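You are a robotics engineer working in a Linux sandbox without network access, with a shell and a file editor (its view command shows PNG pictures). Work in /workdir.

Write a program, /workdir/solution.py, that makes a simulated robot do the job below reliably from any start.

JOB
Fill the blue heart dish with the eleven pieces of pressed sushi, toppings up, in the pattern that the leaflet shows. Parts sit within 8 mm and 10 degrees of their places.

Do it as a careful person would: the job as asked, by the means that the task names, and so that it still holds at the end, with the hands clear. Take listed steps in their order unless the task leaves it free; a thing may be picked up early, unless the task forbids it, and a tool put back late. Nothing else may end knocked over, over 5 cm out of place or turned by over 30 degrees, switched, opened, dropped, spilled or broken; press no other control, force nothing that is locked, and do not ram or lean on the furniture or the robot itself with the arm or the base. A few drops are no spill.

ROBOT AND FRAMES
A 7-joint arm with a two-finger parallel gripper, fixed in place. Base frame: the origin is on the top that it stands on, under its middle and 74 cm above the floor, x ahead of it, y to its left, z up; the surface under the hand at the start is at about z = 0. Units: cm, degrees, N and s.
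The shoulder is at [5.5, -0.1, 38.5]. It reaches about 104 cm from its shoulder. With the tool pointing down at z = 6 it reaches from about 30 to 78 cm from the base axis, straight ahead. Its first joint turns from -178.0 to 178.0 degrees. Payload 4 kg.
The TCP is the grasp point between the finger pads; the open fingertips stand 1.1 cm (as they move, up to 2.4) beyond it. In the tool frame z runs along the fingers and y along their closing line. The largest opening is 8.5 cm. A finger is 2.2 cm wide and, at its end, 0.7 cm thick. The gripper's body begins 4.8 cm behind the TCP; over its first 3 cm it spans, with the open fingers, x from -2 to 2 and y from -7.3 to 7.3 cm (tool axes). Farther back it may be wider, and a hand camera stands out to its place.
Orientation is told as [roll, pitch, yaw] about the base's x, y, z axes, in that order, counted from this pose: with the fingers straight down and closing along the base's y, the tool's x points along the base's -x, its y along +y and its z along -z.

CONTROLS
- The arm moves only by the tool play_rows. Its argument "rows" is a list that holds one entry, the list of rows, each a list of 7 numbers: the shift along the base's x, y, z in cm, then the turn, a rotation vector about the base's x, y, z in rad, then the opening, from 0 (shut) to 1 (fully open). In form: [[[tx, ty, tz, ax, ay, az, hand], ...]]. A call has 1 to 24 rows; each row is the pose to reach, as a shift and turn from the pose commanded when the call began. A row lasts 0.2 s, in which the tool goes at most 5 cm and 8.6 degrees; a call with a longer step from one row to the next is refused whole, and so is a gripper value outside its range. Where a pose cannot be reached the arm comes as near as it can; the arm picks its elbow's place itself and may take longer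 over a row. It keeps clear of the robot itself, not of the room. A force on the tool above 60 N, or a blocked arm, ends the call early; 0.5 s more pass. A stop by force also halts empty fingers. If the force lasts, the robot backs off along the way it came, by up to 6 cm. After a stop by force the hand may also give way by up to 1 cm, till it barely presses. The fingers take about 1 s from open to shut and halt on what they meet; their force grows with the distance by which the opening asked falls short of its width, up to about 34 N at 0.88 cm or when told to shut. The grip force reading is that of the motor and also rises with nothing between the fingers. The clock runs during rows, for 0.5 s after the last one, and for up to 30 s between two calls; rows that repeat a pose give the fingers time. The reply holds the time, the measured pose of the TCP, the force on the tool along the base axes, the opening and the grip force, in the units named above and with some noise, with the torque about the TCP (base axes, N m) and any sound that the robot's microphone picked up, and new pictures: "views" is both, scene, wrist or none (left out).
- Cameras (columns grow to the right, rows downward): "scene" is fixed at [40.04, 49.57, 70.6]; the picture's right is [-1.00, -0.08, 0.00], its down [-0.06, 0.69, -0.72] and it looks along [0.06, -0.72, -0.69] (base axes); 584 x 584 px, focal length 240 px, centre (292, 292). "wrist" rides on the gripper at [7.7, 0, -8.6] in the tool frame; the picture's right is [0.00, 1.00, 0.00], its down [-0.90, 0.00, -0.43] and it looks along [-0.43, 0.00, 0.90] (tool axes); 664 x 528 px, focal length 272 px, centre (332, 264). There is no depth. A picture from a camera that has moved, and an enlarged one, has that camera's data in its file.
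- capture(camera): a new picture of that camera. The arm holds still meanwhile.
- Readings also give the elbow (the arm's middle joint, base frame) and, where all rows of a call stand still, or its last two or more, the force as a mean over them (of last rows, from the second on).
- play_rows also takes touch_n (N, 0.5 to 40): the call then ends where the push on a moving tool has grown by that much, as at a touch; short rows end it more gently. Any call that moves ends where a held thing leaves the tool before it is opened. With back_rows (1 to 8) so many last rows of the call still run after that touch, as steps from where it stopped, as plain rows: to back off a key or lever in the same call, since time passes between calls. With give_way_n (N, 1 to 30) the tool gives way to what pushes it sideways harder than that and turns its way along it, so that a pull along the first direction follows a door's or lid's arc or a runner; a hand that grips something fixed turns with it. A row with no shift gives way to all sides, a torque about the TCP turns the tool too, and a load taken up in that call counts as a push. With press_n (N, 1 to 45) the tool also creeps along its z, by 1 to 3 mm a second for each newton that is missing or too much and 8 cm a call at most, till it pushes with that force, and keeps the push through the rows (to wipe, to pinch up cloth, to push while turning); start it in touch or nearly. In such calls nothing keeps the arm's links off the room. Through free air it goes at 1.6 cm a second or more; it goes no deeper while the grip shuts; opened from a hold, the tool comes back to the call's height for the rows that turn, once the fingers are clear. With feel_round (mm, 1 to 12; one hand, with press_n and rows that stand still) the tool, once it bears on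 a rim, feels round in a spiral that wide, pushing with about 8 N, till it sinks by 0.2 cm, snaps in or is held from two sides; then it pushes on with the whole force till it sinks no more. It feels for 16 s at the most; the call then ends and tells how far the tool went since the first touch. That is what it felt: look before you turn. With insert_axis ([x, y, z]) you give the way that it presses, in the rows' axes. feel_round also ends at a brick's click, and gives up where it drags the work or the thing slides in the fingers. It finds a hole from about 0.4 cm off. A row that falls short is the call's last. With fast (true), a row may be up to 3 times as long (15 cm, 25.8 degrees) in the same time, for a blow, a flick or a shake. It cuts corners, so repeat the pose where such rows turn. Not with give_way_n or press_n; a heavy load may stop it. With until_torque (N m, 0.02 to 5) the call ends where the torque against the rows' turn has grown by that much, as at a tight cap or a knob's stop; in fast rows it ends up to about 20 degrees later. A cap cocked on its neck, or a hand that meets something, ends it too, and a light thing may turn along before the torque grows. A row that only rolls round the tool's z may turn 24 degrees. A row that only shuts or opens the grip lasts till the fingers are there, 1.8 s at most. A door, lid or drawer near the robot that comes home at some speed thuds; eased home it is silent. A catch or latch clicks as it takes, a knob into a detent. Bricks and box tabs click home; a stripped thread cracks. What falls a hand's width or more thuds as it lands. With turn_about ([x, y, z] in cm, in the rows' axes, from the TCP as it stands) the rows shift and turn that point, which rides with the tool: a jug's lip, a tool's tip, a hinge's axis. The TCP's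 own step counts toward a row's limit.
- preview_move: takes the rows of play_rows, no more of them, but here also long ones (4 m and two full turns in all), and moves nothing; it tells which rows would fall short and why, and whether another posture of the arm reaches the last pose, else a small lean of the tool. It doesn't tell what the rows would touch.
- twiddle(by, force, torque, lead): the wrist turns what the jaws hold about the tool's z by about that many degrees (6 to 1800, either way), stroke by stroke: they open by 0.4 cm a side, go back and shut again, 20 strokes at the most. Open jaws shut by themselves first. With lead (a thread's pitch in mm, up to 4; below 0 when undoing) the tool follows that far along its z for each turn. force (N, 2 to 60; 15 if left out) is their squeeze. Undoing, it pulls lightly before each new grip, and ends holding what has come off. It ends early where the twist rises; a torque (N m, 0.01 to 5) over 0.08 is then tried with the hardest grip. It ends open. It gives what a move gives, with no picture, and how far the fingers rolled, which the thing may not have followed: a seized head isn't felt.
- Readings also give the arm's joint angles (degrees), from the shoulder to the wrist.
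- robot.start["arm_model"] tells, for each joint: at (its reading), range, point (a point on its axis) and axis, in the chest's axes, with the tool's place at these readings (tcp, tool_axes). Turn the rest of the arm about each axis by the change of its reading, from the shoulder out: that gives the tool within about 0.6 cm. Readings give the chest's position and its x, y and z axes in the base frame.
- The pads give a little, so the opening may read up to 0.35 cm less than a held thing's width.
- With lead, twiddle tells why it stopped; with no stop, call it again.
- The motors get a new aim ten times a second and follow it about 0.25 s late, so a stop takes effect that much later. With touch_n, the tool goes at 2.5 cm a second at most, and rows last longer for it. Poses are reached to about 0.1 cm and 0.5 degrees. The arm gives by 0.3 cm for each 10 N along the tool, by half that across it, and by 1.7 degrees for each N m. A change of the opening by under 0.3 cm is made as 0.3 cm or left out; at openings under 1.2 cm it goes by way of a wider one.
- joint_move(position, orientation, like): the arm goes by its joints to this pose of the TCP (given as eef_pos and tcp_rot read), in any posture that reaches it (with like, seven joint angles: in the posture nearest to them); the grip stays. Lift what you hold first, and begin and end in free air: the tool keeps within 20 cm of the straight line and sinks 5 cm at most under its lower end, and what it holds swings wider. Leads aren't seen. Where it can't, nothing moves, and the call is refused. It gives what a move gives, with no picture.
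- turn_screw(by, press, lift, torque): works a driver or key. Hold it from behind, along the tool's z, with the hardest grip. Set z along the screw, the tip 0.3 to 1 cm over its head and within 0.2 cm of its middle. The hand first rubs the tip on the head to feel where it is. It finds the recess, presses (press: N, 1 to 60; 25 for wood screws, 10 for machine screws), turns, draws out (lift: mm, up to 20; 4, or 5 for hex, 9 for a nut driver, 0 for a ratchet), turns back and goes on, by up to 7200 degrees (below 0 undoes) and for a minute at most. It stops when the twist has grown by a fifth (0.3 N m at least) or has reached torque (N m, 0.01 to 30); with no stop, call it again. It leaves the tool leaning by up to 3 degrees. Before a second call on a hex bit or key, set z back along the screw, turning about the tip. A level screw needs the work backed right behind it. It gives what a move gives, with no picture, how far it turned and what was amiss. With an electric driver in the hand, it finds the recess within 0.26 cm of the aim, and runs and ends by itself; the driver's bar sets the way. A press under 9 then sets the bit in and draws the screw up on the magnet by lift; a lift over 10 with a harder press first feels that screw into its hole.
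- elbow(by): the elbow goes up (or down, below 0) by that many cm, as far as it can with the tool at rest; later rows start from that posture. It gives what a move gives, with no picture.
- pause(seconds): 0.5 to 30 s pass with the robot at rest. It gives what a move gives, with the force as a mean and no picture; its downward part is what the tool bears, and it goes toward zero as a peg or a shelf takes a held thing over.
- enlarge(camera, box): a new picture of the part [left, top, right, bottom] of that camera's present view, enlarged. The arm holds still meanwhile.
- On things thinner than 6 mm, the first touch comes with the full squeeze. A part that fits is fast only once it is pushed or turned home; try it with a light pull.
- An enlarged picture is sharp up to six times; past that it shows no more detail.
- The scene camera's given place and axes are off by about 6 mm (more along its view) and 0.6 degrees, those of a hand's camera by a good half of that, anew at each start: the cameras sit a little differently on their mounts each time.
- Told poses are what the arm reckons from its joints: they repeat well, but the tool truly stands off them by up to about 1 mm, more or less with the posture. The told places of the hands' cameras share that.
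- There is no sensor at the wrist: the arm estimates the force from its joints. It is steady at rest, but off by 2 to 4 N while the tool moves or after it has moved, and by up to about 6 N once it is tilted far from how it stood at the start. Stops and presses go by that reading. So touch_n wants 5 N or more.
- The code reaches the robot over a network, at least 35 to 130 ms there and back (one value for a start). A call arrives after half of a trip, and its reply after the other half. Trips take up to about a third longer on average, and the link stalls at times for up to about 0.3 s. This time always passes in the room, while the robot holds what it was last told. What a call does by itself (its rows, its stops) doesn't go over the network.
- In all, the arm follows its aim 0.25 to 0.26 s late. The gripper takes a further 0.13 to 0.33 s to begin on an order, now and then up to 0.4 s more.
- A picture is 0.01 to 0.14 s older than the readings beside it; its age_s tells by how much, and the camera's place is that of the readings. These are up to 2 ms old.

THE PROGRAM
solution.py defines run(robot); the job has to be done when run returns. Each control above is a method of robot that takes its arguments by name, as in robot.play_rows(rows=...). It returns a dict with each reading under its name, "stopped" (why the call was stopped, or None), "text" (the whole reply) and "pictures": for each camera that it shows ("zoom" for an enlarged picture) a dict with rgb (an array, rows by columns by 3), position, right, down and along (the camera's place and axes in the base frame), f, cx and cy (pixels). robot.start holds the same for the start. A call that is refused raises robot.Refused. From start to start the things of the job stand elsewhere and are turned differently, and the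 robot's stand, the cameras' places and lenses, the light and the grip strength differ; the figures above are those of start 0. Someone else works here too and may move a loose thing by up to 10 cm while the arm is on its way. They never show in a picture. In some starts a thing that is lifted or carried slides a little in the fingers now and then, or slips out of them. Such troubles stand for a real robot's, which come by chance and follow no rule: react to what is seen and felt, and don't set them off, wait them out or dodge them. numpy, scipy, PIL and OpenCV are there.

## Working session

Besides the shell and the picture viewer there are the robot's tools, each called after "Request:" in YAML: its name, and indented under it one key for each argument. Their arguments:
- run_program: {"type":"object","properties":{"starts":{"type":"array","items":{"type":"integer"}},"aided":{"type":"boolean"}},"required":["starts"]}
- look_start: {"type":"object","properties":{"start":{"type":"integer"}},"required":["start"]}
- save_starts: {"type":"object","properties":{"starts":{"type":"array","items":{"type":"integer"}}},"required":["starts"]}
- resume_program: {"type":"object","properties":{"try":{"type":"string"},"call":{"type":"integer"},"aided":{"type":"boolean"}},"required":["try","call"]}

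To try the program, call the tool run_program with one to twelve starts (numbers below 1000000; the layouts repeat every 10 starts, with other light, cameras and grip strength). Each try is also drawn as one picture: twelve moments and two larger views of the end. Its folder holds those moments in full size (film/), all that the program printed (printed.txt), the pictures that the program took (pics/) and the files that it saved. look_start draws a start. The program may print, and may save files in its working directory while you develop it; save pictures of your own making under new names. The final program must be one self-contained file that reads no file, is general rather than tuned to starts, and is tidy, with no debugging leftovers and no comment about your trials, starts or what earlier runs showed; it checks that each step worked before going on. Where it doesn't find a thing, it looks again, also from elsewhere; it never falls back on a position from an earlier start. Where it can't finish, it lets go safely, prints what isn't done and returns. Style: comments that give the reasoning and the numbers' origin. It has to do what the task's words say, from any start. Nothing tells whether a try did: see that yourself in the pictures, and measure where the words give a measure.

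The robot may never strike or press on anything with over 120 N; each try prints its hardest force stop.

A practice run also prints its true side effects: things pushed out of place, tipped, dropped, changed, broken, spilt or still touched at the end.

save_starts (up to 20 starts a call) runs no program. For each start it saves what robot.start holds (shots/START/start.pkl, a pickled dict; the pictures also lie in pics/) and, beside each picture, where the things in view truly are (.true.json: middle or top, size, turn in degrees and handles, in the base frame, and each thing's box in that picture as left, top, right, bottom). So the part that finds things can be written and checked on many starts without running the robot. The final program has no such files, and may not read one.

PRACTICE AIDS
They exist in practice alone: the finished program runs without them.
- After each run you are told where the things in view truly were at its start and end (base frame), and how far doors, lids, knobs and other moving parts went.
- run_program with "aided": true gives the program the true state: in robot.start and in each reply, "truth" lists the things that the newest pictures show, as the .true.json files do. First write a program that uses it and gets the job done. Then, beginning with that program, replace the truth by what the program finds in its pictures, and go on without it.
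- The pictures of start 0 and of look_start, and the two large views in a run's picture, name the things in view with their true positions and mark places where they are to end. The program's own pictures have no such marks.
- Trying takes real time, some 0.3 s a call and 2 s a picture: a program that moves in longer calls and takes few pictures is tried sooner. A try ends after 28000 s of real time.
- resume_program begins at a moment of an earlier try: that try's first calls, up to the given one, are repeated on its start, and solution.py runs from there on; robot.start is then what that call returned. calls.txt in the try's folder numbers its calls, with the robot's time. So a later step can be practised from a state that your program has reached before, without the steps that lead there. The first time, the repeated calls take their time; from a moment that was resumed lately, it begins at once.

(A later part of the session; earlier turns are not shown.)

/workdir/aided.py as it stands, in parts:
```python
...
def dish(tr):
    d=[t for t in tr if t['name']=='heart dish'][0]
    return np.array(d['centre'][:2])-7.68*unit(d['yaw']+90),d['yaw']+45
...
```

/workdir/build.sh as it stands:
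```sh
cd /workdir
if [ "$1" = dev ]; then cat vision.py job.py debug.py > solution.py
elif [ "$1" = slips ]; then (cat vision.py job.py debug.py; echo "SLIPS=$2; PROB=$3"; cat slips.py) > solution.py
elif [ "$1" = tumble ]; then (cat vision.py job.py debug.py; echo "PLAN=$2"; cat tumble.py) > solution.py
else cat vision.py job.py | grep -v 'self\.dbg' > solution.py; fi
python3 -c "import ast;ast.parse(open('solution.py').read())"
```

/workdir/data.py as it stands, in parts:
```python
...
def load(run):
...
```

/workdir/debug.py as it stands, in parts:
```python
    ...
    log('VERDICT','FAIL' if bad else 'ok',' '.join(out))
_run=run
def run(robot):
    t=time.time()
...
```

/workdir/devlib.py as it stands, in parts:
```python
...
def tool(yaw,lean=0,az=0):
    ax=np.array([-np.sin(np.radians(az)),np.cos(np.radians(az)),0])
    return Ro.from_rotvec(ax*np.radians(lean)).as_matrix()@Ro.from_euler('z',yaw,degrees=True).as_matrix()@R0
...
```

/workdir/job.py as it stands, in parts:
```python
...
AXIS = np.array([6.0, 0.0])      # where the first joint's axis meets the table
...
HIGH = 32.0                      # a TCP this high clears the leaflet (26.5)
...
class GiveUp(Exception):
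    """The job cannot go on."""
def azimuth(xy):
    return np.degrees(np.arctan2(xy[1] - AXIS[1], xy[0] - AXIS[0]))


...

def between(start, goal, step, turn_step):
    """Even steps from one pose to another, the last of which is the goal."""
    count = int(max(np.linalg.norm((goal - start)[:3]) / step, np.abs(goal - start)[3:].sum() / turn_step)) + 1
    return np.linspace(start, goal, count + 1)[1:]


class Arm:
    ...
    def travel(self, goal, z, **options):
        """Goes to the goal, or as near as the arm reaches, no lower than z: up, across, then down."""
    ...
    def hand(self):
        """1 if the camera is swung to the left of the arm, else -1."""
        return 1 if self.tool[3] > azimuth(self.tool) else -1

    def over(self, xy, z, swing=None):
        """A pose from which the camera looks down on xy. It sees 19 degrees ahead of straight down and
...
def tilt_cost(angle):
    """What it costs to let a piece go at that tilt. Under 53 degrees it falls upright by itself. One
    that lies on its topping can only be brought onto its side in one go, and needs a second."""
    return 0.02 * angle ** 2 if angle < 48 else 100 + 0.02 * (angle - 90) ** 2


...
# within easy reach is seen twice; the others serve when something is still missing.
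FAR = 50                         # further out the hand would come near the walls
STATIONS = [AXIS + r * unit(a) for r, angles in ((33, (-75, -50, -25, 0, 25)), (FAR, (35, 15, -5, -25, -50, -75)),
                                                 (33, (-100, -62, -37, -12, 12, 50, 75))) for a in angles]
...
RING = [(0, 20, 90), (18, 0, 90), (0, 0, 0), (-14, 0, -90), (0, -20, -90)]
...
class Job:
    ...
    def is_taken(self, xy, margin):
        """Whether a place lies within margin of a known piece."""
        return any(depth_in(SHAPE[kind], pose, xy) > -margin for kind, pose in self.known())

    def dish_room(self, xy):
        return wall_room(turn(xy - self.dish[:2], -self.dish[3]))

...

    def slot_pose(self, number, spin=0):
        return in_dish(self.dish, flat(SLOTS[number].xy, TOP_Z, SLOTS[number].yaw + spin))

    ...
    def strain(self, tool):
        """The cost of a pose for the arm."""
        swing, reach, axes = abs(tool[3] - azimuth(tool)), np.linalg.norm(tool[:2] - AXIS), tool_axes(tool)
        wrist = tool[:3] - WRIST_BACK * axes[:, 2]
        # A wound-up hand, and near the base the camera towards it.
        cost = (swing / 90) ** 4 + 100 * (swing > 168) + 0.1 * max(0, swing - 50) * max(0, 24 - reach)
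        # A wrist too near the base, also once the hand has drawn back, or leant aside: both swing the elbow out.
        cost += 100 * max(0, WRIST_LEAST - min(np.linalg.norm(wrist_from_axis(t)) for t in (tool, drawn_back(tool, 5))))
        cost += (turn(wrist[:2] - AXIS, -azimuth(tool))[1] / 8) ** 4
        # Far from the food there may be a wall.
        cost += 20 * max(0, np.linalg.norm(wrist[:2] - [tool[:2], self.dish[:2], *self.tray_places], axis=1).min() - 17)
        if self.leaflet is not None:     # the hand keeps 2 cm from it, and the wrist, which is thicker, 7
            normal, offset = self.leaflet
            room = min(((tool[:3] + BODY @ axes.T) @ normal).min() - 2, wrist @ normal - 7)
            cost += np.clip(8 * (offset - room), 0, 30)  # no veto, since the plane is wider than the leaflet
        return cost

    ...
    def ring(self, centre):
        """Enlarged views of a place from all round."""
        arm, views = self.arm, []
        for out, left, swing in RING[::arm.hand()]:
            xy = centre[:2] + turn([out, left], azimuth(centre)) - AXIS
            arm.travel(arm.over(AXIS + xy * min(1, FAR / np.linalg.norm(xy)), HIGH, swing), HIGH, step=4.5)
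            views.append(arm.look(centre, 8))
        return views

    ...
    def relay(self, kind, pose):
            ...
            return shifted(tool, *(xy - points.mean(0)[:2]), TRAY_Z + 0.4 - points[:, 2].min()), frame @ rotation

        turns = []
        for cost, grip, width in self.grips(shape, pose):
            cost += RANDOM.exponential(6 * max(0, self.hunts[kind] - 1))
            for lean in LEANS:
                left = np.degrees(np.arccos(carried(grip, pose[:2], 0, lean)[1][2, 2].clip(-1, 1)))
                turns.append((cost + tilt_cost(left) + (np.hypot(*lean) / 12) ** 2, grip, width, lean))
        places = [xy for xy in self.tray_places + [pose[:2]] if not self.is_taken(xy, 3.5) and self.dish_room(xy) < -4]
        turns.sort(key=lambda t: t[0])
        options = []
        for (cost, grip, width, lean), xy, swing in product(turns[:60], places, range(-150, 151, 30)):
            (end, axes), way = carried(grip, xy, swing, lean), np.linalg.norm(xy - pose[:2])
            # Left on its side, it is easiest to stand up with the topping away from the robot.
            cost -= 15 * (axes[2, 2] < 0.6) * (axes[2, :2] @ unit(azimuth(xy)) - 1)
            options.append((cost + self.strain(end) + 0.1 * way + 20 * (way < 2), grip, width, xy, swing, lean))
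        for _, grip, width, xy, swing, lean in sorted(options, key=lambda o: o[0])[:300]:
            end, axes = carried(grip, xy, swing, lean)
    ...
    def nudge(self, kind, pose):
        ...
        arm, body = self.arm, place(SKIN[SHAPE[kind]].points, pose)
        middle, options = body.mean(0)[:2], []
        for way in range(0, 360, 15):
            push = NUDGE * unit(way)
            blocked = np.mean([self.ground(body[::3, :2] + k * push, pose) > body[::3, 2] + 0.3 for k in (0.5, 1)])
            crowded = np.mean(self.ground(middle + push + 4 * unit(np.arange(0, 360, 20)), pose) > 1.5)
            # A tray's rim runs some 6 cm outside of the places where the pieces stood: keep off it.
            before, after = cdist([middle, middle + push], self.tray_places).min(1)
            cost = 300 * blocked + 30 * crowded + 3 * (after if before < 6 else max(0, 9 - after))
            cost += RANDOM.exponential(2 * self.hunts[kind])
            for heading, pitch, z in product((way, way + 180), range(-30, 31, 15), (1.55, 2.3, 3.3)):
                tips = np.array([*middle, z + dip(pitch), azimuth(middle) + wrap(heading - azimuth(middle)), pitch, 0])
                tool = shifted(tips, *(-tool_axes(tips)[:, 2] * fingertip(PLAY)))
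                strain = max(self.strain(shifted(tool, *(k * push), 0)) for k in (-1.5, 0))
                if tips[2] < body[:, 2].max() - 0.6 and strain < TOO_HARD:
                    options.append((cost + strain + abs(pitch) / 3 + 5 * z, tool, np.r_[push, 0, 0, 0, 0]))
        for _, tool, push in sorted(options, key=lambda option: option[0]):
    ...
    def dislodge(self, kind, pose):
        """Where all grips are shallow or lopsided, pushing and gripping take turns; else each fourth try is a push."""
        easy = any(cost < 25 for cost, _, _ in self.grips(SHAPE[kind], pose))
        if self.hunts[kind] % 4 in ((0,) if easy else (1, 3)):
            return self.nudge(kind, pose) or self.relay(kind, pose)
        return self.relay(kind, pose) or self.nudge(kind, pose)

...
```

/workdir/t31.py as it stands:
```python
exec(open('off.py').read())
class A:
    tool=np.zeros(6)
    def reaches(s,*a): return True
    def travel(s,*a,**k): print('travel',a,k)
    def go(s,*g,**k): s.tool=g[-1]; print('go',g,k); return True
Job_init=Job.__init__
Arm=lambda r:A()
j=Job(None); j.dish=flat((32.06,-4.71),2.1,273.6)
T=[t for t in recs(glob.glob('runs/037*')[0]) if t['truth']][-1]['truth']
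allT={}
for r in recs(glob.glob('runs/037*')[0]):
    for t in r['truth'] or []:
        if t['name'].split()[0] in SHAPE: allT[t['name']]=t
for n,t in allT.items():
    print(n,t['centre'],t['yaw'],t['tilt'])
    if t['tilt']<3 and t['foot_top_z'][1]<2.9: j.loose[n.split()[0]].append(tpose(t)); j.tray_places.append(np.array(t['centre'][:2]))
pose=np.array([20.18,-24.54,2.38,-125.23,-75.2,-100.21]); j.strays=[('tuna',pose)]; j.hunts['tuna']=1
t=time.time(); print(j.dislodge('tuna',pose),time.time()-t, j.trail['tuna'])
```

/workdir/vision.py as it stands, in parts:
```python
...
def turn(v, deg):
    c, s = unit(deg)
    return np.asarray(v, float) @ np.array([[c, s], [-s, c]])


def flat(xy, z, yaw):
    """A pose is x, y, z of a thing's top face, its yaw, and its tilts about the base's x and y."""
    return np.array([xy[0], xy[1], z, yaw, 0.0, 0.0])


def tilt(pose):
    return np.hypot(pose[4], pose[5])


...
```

View /workdir/runs/038_start136/film.png

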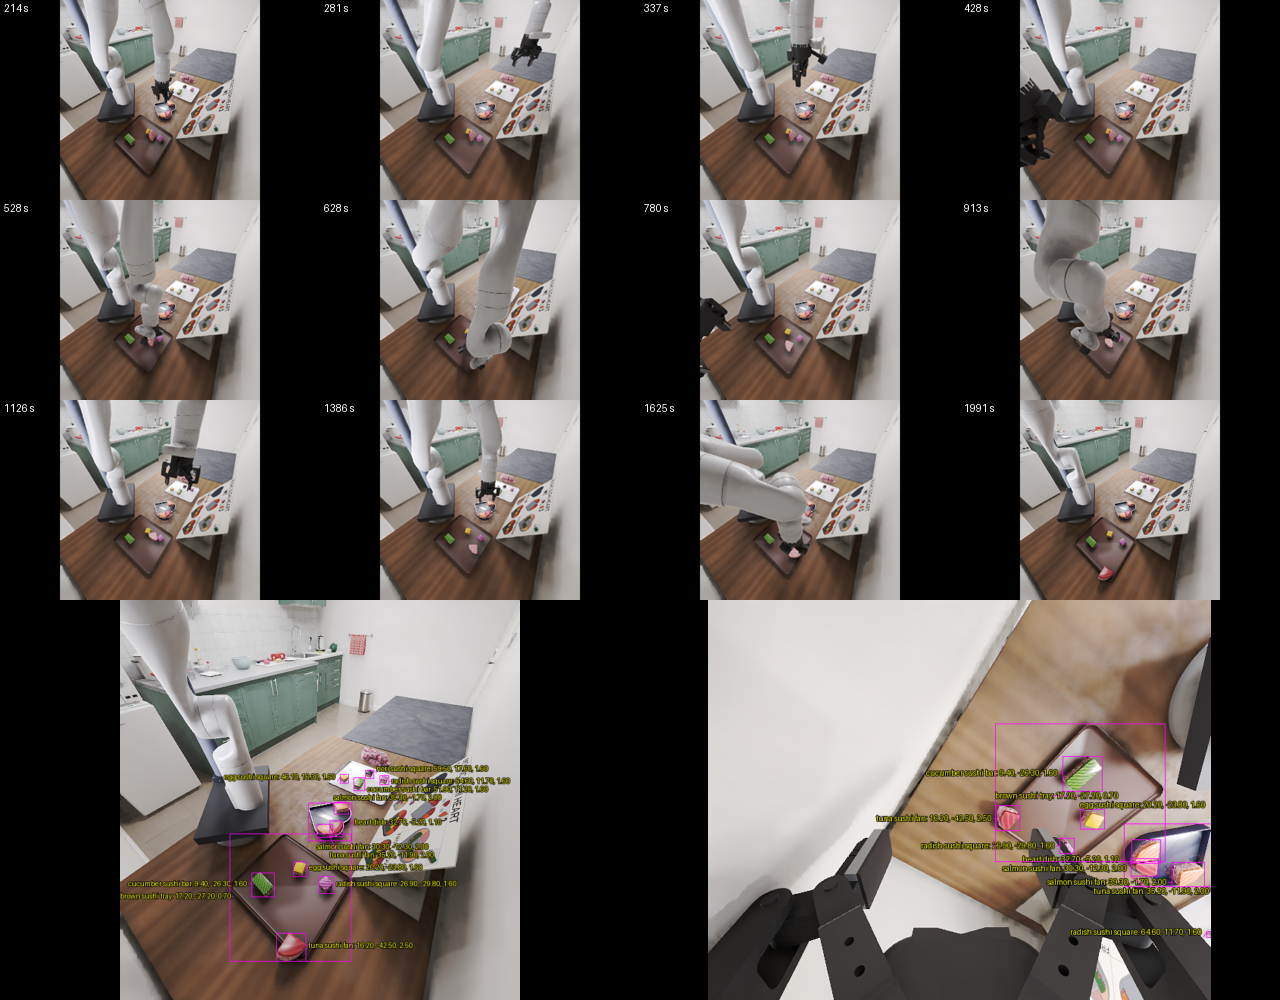

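```bash
cd /workdir && ls runs/038*/ runs/038*/film | head -40; python3 - <<'E'
import json,glob
for s in range(20):
    c=json.load(open(sorted(glob.glob(f'shots/{s}/pics/*scene.json'))[0])); print(s,[round(v) for v in c['position']],[round(v,2) for v in c['along']],end=' | ')
for f in glob.glob('runs/036_start136/pics/000*.json'): print(f,json.load(open(f)).get('position'))
E
tail -12 runs/038*/calls.txt | cut -c1-200
```

```text
runs/038_start136/:
calls.txt
film
film.png
log.txt
pics
printed.txt
solution.py
truth.jsonl

runs/038_start136/film:
00_214s.png
01_281s.png
02_337s.png
03_428s.png
04_528s.png
05_628s.png
06_780s.png
07_913s.png
08_1126s.png
09_1386s.png
10_1625s.png
11_1991s.png
0 [40, 50, 71] [0.06, -0.72, -0.69] | 1 [40, 50, 55] [0.23, -0.8, -0.56] | 2 [40, 50, 55] [0.06, -0.8, -0.59] | 3 [22, 65, 71] [0.31, -0.77, -0.56] | 4 [40, 65, 71] [-0.18, -0.52, -0.83] | 5 [40, 50, 55] [-0.15, -0.74, -0.66] | 6 [40, 65, 71] [-0.11, -0.68, -0.72] | 7 [40, 50, 71] [0.26, -0.55, -0.79] | 8 [22, 65, 71] [0.24, -0.47, -0.85] | 9 [40, 65, 71] [-0.07, -0.81, -0.59] | 10 [5, -50, 70] [0.41, 0.17, -0.9] | 11 [40, 65, 71] [0.09, -0.83, -0.56] | 12 [22, -50, 55] [0.15, 0.62, -0.77] | 13 [40, 50, 71] [0.17, -0.69, -0.7] | 14 [22, -50, 55] [0.33, 0.65, -0.69] | 15 [40, 50, 55] [0.02, -0.8, -0.6] | 16 [40, 65, 55] [-0.06, -0.81, -0.58] | 17 [40, 50, 71] [0.09, -0.79, -0.61] | 18 [40, 50, 55] [0.2, -0.8, -0.56] | 19 [40, 65, 71] [0.21, -0.83, -0.52] | runs/036_start136/pics/000_wrist.json [43.74, 11.54, 34.76]
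runs/036_start136/pics/000_scene.json [22.09, -49.6, 54.59]
1043 1972.4 s play_rows
1044 1974.1 s play_rows
1045 1976.7 s play_rows
1046 1976.8 s enlarge
1047 1981.0 s play_rows
1048 1981.1 s enlarge
1049 1984.0 s play_rows
1050 1985.0 s play_rows
1051 1985.9 s play_rows
1052 1987.4 s play_rows
1053 1988.9 s play_rows
1054 1991.3 s elbow
```

```bash
cd /workdir; ls runs/038*/pics | tail -8; tail -3 runs/038*/truth.jsonl | cut -c1-200; python3 - <<'E'
import json,glob
f=sorted(glob.glob('/workdir/runs/038*/pics/*.json'),key=lambda f:int(f.split('/')[-1].split('_')[0]))[-1]; print(f,json.load(open(f)))
E
cat mont.py
```

```text
987_zoom.json
987_zoom.png
989_zoom.json
989_zoom.png
991_zoom.json
991_zoom.png
993_zoom.json
993_zoom.png
{"n": 878, "tag": "ring", "pos": [39.84, -31.04, 40.68], "eef": [], "gap": 8.5, "truth": [{"name": "heart dish", "centre": [32.7, -5.2, 1.1], "size": [18.0, 16.8, 2.1], "yaw": -131.0, "tilt": 0, "foot
{"n": 887, "tag": "look_at_dish", "pos": [36.12, -8.34, 24.63], "eef": [], "gap": 1.0, "truth": [{"name": "heart dish", "centre": [32.7, -5.2, 1.1], "size": [18.0, 16.8, 2.1], "yaw": -131.0, "tilt": 0
{"n": 889, "tag": "hunt", "pos": [13.22, -47.42, 40.69], "eef": [], "gap": 8.5, "truth": [{"name": "heart dish", "centre": [32.7, -5.2, 1.1], "size": [18.0, 16.8, 2.1], "yaw": -131.0, "tilt": 0, "foot
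/workdir/runs/038_start136/pics/1114_zoom.json {'position': [13.22, -47.42, 40.69], 'right': [-0.9155, 0.4022, -0.007], 'down': [0.3604, 0.8278, 0.43], 'along': [0.1787, 0.3912, -0.9028], 'f': 744.3, 'cx': 333.4, 'cy': 497.6, 'age_s': 0.016}
import sys,cv2,numpy as np
def mont(files,out,cols=2,w=664,h=528):
    ims=[]
    for f in files:
        im=cv2.imread(f) if isinstance(f,str) else f
        s=min(w/im.shape[1],h/im.shape[0])
        im=cv2.resize(im,None,fx=s,fy=s,interpolation=cv2.INTER_AREA if s<1 else cv2.INTER_CUBIC)
        c=np.zeros((h,w,3),np.uint8);c[:im.shape[0],:im.shape[1]]=im[:h,:w]
        if isinstance(f,str): cv2.putText(c,f.split('/')[-1][:-4],(3,14),0,.5,(0,255,255),1)
        ims.append(c)
    while len(ims)%cols: ims.append(np.zeros((h,w,3),np.uint8))
    cv2.imwrite(out,np.vstack([np.hstack(ims[i:i+cols]) for i in range(0,len(ims),cols)]))
if __name__=='__main__':
    cols=int(sys.argv[1]);w=int(sys.argv[2]);mont(sys.argv[3:],'m.png',cols,w,int(w*528/664))
```

View /workdir/runs/038_start136/film/11_1991s.png

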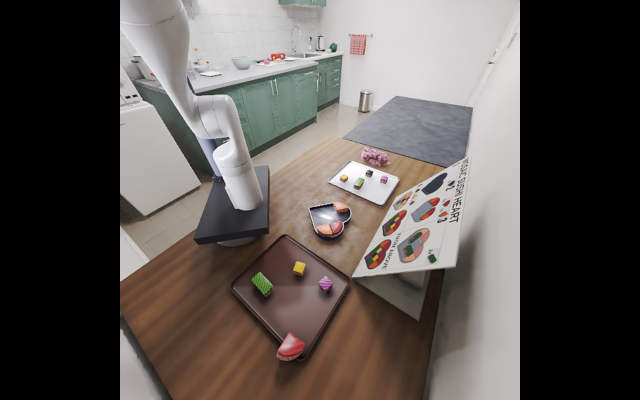

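```bash
cd /workdir && python3 - <<'E'
import json,numpy as np
c=json.load(open('runs/036_start136/pics/000_scene.json')); A=np.array([c['right'],c['down'],c['along']])
for u,v in ((0,455),(65.7,584),(445,584),(470,400)):
    r=np.array([(u-c['cx'])/c['f'],(v-c['cy'])/c['f'],1])@A; p=c['position']-r*c['position'][2]/r[2]; print(p.round(1), 'along -135: %.1f  along -45: %.1f'%(p[:2]@[-.707,-.707],p[:2]@[.707,-.707]))
E
python3 mont.py 2 600 runs/036_start136/pics/000_scene.png runs/038_start136/pics/1114_zoom.png; grep -h "STOP" runs/03[4-6]*/log.txt | grep -v "held thing" | cut -c1-170
```

```text
[-27.8 -27.1   0. ] along -135: 38.8  along -45: -0.6
[ -9.7 -46.7   0. ] along -135: 39.9  along -45: 26.2
[ 42.4 -57.3   0. ] along -135: 10.5  along -45: 70.5
[ 63.2 -35.3   0. ] along -135: -19.7  along -45: 69.6
```

```bash
cd /workdir && python3 - <<'E'
s=open('job.py').read()
def rep(a,b):
    global s
    assert s.count(a)==1,(s.count(a),a); s=s.replace(a,b)
rep('''    """What it costs to let a piece go at that tilt. Under 53 degrees it falls upright by itself. One
    that lies on its topping can only be brought onto its side in one go, and needs a second."""
    return 0.02 * angle ** 2 if angle < 48 else 100 + 0.02 * (angle - 90) ** 2
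''','''    """What it costs to let a piece go at that tilt. Under 53 degrees it falls upright by itself, and a fan
    over 120 back on its topping. From there it can only be brought onto its side in one go, and needs a second."""
    return 0.02 * angle ** 2 if angle < 48 else 100 + 0.02 * (angle - 90) ** 2 + 60 * (angle > 112)
''')
rep('''        places = [xy for xy in self.tray_places + [pose[:2]] if not self.is_taken(xy, 3.5) and self.dish_room(xy) < -4]
''','''        gaps = [(a + b) / 2 for a, b in combinations(self.tray_places, 2) if 9 < np.linalg.norm(a - b) < 14]
        places = [xy for xy in [*self.tray_places, *gaps, pose[:2]]
                  if not self.is_taken(xy, 3.5) and self.dish_room(xy) < -4]
''')
rep('''(after if before < 6 else''','''(after if before < 7.5 else''')
rep('''        """Enlarged views of a place from all round."""
        arm, views = self.arm, []
        for out, left, swing in RING[::arm.hand()]:
            xy = centre[:2] + turn([out, left], azimuth(centre)) - AXIS
            arm.travel(arm.over(AXIS + xy * min(1, FAR / np.linalg.norm(xy)), HIGH, swing), HIGH, step=4.5)
''','''        """Enlarged views of a place from all round, as far as that is possible near the food."""
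        arm, views = self.arm, []
        for out, left, swing in RING[::arm.hand()]:
            xy = within(centre[:2] + turn([out, left], azimuth(centre)), AXIS, FAR)
            arm.travel(arm.over(within(xy, self.nearest_food(xy), ROAM), HIGH, swing), HIGH, step=4.5)
''')
rep('''        # Far from the food there may be a wall.
        cost += 20 * max(0, np.linalg.norm(wrist[:2] - [tool[:2], self.dish[:2], *self.tray_places], axis=1).min() - 17)
''','''        # Far from the food there may be a wall.
        cost += 20 * max(0, np.linalg.norm(wrist[:2] - [tool[:2], self.nearest_food(wrist[:2])], axis=1).min() - ROAM)
''')
rep('''    def slot_pose(self, number, spin=0):''','''    def nearest_food(self, xy):
        """Of the dish's place and those where the pieces stood at first, the nearest one."""
        places = [self.dish[:2], *self.tray_places]
        return places[cdist([xy], places).argmin()]

    def slot_pose(self, number, spin=0):''')
rep('''FAR = 50                         # further out the hand would come near the walls
''','''FAR, ROAM = 50, 17               # further from AXIS, or from all food, the hand may come near a wall
''')
rep('''def between(start, goal''','''def within(xy, centre, radius):
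    """The nearest place that is at most radius from the centre."""
    return centre + (xy - centre) * radius / max(radius, np.linalg.norm(xy - centre))


def between(start, goal''')
open('job.py','w').write(s)
d=open('debug.py').read()
d=d.replace("_run=run\n","""_rec=Job.recover
def rec(s):
    if CTX['t']-CTX.setdefault('t0',CTX['t'])>900: raise GiveUp('dev time cap')
    _rec(s)
Job.recover=rec
_run=run
""")
open('debug.py','w').write(d)
open('res136.py','w').write('''
_sv=Job.survey
def sv(s,v):
    _sv(s,v); s.tray_places=[np.array(p) for p in ((57.1,4.4),(15,-16.1),(18.1,-34.8),(54.1,23),(51.9,11.2),(8.4,-24.4),(64.6,11.7),(25.6,-27.7),(46.1,16.3),(19.8,-22.3),(59.5,17.6))]
Job.survey=sv
_w=Job.fill
def fl(s):
    if len(s.filled)>=4: raise GiveUp('dev: fans done')
    _w(s)
Job.fill=fl
''')
E
bash build.sh dev; cat res136.py >> solution.py; awk 'length>120{print FILENAME": "FNR}' job.py vision.py
cat >> t31.py <<'E'
j.tray_places=[np.array(p) for p in ((57.1,4.4),(15,-16.1),(18.1,-34.8),(54.1,23),(51.9,11.2),(8.4,-24.4),(64.6,11.7),(25.6,-27.7),(46.1,16.3),(19.8,-22.3),(59.5,17.6))]
for k,xy in (('cucumber',(51.9,11.2)),('radish',(64.6,11.7)),('egg',(46.1,16.3)),('tuna',(54.1,23)),('salmon',(57.1,4.4))): j.loose[k].append(flat(xy,2.7,-133))
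j.leaflet=(np.array([-0.6,0.63,0.49]),-39.2)
j.pick=lambda g,*a:(print('PICK',g),setattr(j.arm,'tool',g),True)[2]; j.set_down=lambda:print('HOME',j.home)
for pose in ([20.18,-24.54,2.38,-125.23,-75.2,-100.21],[18.36,-30.26,0.48,21.43,113.96,-130.89],[19.73,-27.94,0.4,-95.93,-55.19,-169.62],[21.62,-35.26,0.36,-57.78,-86.,154.78]):
    pose=np.array(pose); j.strays=[('tuna',pose)]; j.hunts['tuna']=1; t=time.time(); print(j.dislodge('tuna',pose),time.time()-t, j.trail['tuna'][0])
E
python3 t31.py | grep -v "^go\|^travel" | tail -14
```

```text
tuna sushi fan [35.2, -11.9, 2.0] -84.0 0
cucumber sushi bar [8.4, -24.4, 1.6] -50.0 0
radish sushi square [25.7, -27.7, 1.6] -143.0 0
egg sushi square [19.7, -22.3, 1.6] -125.0 0
nori sushi square [59.5, 17.6, 1.6] -134.0 0
True 1.7217333316802979 [array([ 22.8 , -22.34])]
True 2.053914785385132 [ 22.8  -22.34]
PICK [  17.94  -30.25    3.05 -164.2    20.      2.76]
HOME [ 57.38  10.79   5.13  11.88 -45.     0.  ]
True 5.546173810958862 [58.3 11. ]
True 2.361774206161499 [ 18.16 -29.95]
PICK [  20.94  -34.22    3.18 -199.07   30.     -2.18]
HOME [ 57.02  10.39   5.4   11.88 -45.     0.  ]
True 5.614216089248657 [58.3 11. ]
```

```bash
cd /workdir; tail -12 solution.py
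```

```text
    except Exception: log(traceback.format_exc()); raise
    verdict(); log('real %.0f s'%(time.time()-t),CTX['jm'])

_sv=Job.survey
def sv(s,v):
    _sv(s,v); s.tray_places=[np.array(p) for p in ((57.1,4.4),(15,-16.1),(18.1,-34.8),(54.1,23),(51.9,11.2),(8.4,-24.4),(64.6,11.7),(25.6,-27.7),(46.1,16.3),(19.8,-22.3),(59.5,17.6))]
Job.survey=sv
_w=Job.fill
def fl(s):
    if len(s.filled)>=4: raise GiveUp('dev: fans done')
    _w(s)
Job.fill=fl
```

Request:
resume_program:
  try: "036_start136"
  call: 157
  aided: true

```text
start 136: the program ran to its end; ended at 1248 s after 487 calls; force stops 0; side effects: none; picture: runs/039_start136/film.png
truly, at the start (base frame, cm): heart dish middle [32.7, -5.2, 1.1], turned -131.0 degrees; salmon sushi fan middle [57.1, 4.4, 1.6], turned -127.0 degrees; salmon sushi fan middle [15.0, -16.1, 1.6], turned -56.0 degrees; tuna sushi fan middle [18.1, -34.8, 1.6], turned -136.0 degrees; tuna sushi fan middle [54.1, 23.0, 1.6], turned -42.0 degrees; cucumber sushi bar middle [51.9, 11.2, 1.6], turned -133.0 degrees; cucumber sushi bar middle [8.4, -24.4, 1.6], turned -50.0 degrees; radish sushi square middle [64.6, 11.7, 1.6], turned -129.0 degrees; radish sushi square middle [25.6, -27.7, 1.6], turned -142.0 degrees; egg sushi square middle [46.1, 16.3, 1.6], turned -147.0 degrees; egg sushi square middle [19.8, -22.3, 1.6], turned -124.0 degrees; nori sushi square middle [59.5, 17.6, 1.6], turned -134.0 degrees; steel sushi tray middle [55.4, 14.0, 0.7], turned -137.0 degrees; napkin middle [68.4, 31.4, 2.3], its own corners [[67.9, 29.7, 0.1], [76.0, 26.1, 0.2], [65.6, 36.9, 5.3], [64.8, 41.1, 0.1]], 15% lying open; sushi heart leaflet middle [56.7, -21.2, 13.3], turned -136.0 degrees
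truly, at the end (base frame, cm): heart dish middle [32.7, -5.2, 1.1], turned -131.0 degrees; salmon sushi fan middle [30.3, -12.3, 2.0], turned -176.0 degrees; salmon sushi fan middle [39.3, -1.7, 2.0], turned 6.0 degrees; tuna sushi fan middle [60.3, 8.1, 1.6], turned -40.0 degrees; tuna sushi fan middle [35.2, -11.9, 2.0], turned -84.0 degrees; cucumber sushi bar middle [51.9, 11.2, 1.6], turned -133.0 degrees; cucumber sushi bar middle [8.4, -24.4, 1.6], turned -50.0 degrees; radish sushi square middle [64.6, 11.7, 1.6], turned -129.0 degrees; radish sushi square middle [25.9, -27.7, 1.6], turned -144.0 degrees; egg sushi square middle [46.1, 16.3, 1.6], turned -147.0 degrees; egg sushi square middle [18.9, -21.8, 1.6], turned -120.0 degrees; nori sushi square middle [59.5, 17.6, 1.6], turned -134.0 degrees; brown sushi tray middle [16.3, -25.2, 0.7], turned -136.0 degrees; sushi heart leaflet middle [56.7, -21.2, 13.3], turned -136.0 degrees; steel sushi tray middle [55.4, 14.0, 0.7], turned -137.0 degrees
Stopped: dev time cap
Not in place: tuna, cucumber, cucumber, radish, nori, egg, egg, radish
```

```bash
cd /workdir; cut -c1-150 runs/039*/log.txt | tail -n +10 | grep -v -E "elbow|measure_n|hunt NOTE|relay NOTE done" | sed -E 's/  +/ /g; s/NOTE //'
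```

```text
415.0 #92 close_in 3 None
415.0 #92 fill 
432.1 #104 locate [ 20.99 -25.39 2.7 ] merit 0.58 tilt 125 tuna s [21.0, -25.1, 2.9] err [-0.05 -0. 0.02] tilt 125
462.8 #112 relay pick True [ 21.14 -26.39 4.77 -189.16 -10. -33.86] gap 6.20 -> 6.24 0.3 N
473.2 #115 set_down [ 55.74 4.27 5.79 4.92 -40. 0. ]
502.6 #136 locate [ 23.02 -23.82 2.7 ] merit 0.52 tilt 127 tuna s [21.0, -25.0, 2.9] err [-0.04 -0.04 -0.04] tilt 125
524.1 #143 nudge tuna True [array([ 22.85, -22.29])] [ 20.39 -26.55 12. -120. 0. 0. ]
544.1 #157 locate [ 21.46 -24.73 2.7 ] merit 0.61 tilt 130 tuna s [22.2, -23.4, 2.9] err [-0.14 -0.01 -0.06] tilt 130
575.2 #165 relay pick True [ 22.12 -24.49 4.55 -176.66 0. -32.34] gap 6.20 -> 6.24 0.4 N
584.7 #168 set_down [ 55.85 4.28 5.57 4.92 -40. 0. ]
613.9 #189 locate [ 24.48 -22.2 2.7 ] merit 0.63 tilt 137 tuna s [22.5, -23.0, 2.8] err [-0.09 -0.01 -0.05] tilt 135
639.4 #196 relay pick True [ 22.18 -24. 4.49 -183.11 5. -29.9 ] gap 6.20 -> 6.24 0.8 N
649.4 #199 set_down [ 55.89 4.28 5.6 4.92 -40. 0. ]
679.8 #220 locate [ 24.37 -22.43 2.7 ] merit 0.67 tilt 139 tuna s [22.6, -23.1, 2.8] err [-0.15 0.06 -0.09] tilt 137
706.1 #227 relay pick True [ 21.93 -23.89 4.47 -190.53 10. -27.67] gap 6.20 -> 6.19 0.8 N
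715.8 #230 set_down [ 56.03 4.29 5.71 4.92 -35. 0. ]
745.9 #251 locate [ 24.75 -22.2 2.7 ] merit 0.62 tilt 179 tuna s [22.6, -23.3, 1.6] err [-0.14 0.01 -0.16] tilt 180
776.2 #258 relay pick True [ 22.92 -23.52 2.87 -27.99 20. -0.32] gap 6.20 -> 6.19 0.6 N
785.6 #262 set_down [ 55.95 3.61 3.41 34.92 -50. 0. ]
832.3 #298 locate [ 61.21 -23.58 2.7 ] merit -0.48 tilt 68 tuna s [35.2, -11.9, 2.0] err [ 24.73 -11.73 1.15] tilt 0
860.0 #311 locate [62.49 31.51 2.7 ] merit -0.16 tilt 70 nori s [59.5, 17.6, 1.6] err [ 5.12 10.99 1.68] tilt 0
885.5 #323 locate [ 23.8 -22.24 2.7 ] merit 0.58 tilt 175 tuna s [21.8, -23.8, 1.6] err [-0.11 -0.02 -0.03] tilt 180
907.8 #330 nudge tuna True [array([ 20.7 , -26.57])] [ 23.16 -22.31 12. -120. 0. 0. ]
926.1 #344 locate [ 22.79 -26.13 2.7 ] merit 0.64 tilt 175 tuna s [21.1, -25.9, 1.6] err [-0.1 0.06 -0.05] tilt 180
953.6 #353 nudge tuna True [array([ 23.65, -23.68])] [ 20.52 -26.82 12. -135. 0. 0. ]
981.7 #372 locate [ 45.32 -28.93 2.7 ] merit -0.35 tilt 79 radish [25.9, -27.7, 1.6] err [17.56 -0.75 5.46] tilt 0
1003.5 #382 locate [ 22.87 -23.48 2.7 ] merit 0.57 tilt 172 tuna s [22.5, -24.6, 1.6] err [-0.16 0.04 0.03] tilt 180
1032.8 #389 relay pick True [ 23.84 -25.23 3.57 -67.58 30. -7.65] gap 4.40 -> 4.48 0.7 N
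1045.4 #393 set_down [ 59.08 8.12 5.75 8.35 -45. 0. ]
1080.7 #414 locate [ 24.3 -22.69 2.7 ] merit 0.58 tilt 177 tuna s [22.3, -24.6, 1.6] err [-0.1 0.02 -0.06] tilt 180
1111.4 #421 relay pick True [ 23.32 -24.99 3.24 -68.11 25. -0.66] gap 4.40 -> 4.45 0.2 N
1112.0 #422 STOP stopped in row 1: the held thing left the tool; the commanded pose is [23.24, -24.92, 3.9] 4.4 0.8
1123.5 #426 set_down [ 55.68 3.81 5.28 34.92 -50. 0. ]
1150.8 #446 locate [57.09 3.9 2.7 ] merit 0.63 tilt 175 tuna s [57.7, 4.0, 1.6] err [ 0.01 0.02 -0.24] tilt 180
1175.1 #453 nudge tuna True [array([54.86, 2.99])] [59.12 5.45 12. 30. 0. 0. ]
1197.8 #468 locate [54.53 3.04 2.7 ] merit 0.62 tilt 176 tuna s [55.2, 3.1, 1.6] err [-0.08 -0. -0.16] tilt 180
1230.6 #475 relay pick True [55.92 4.14 3.33 17.19 30. 3.11] gap 4.40 -> 4.45 0.5 N
1235.8 #477 set_down [ 59.26 8.15 5.57 8.35 -45. 0. ]
1247.7 #485 VERDICT FAIL 0.4/0 1.4/2 0.8/2 BAD3(tilt0 z3.1) 69.2/2 BAD4(tilt0 z2.7) 272.1/36 BAD5(tilt0 z2.7) 221.9/43 BAD6(tilt0 z2.7) 261.5/32 BAD7(
1247.7 #485 real 1367 s [ 88. 76. 69. 142. 56. 102. 117.]
```

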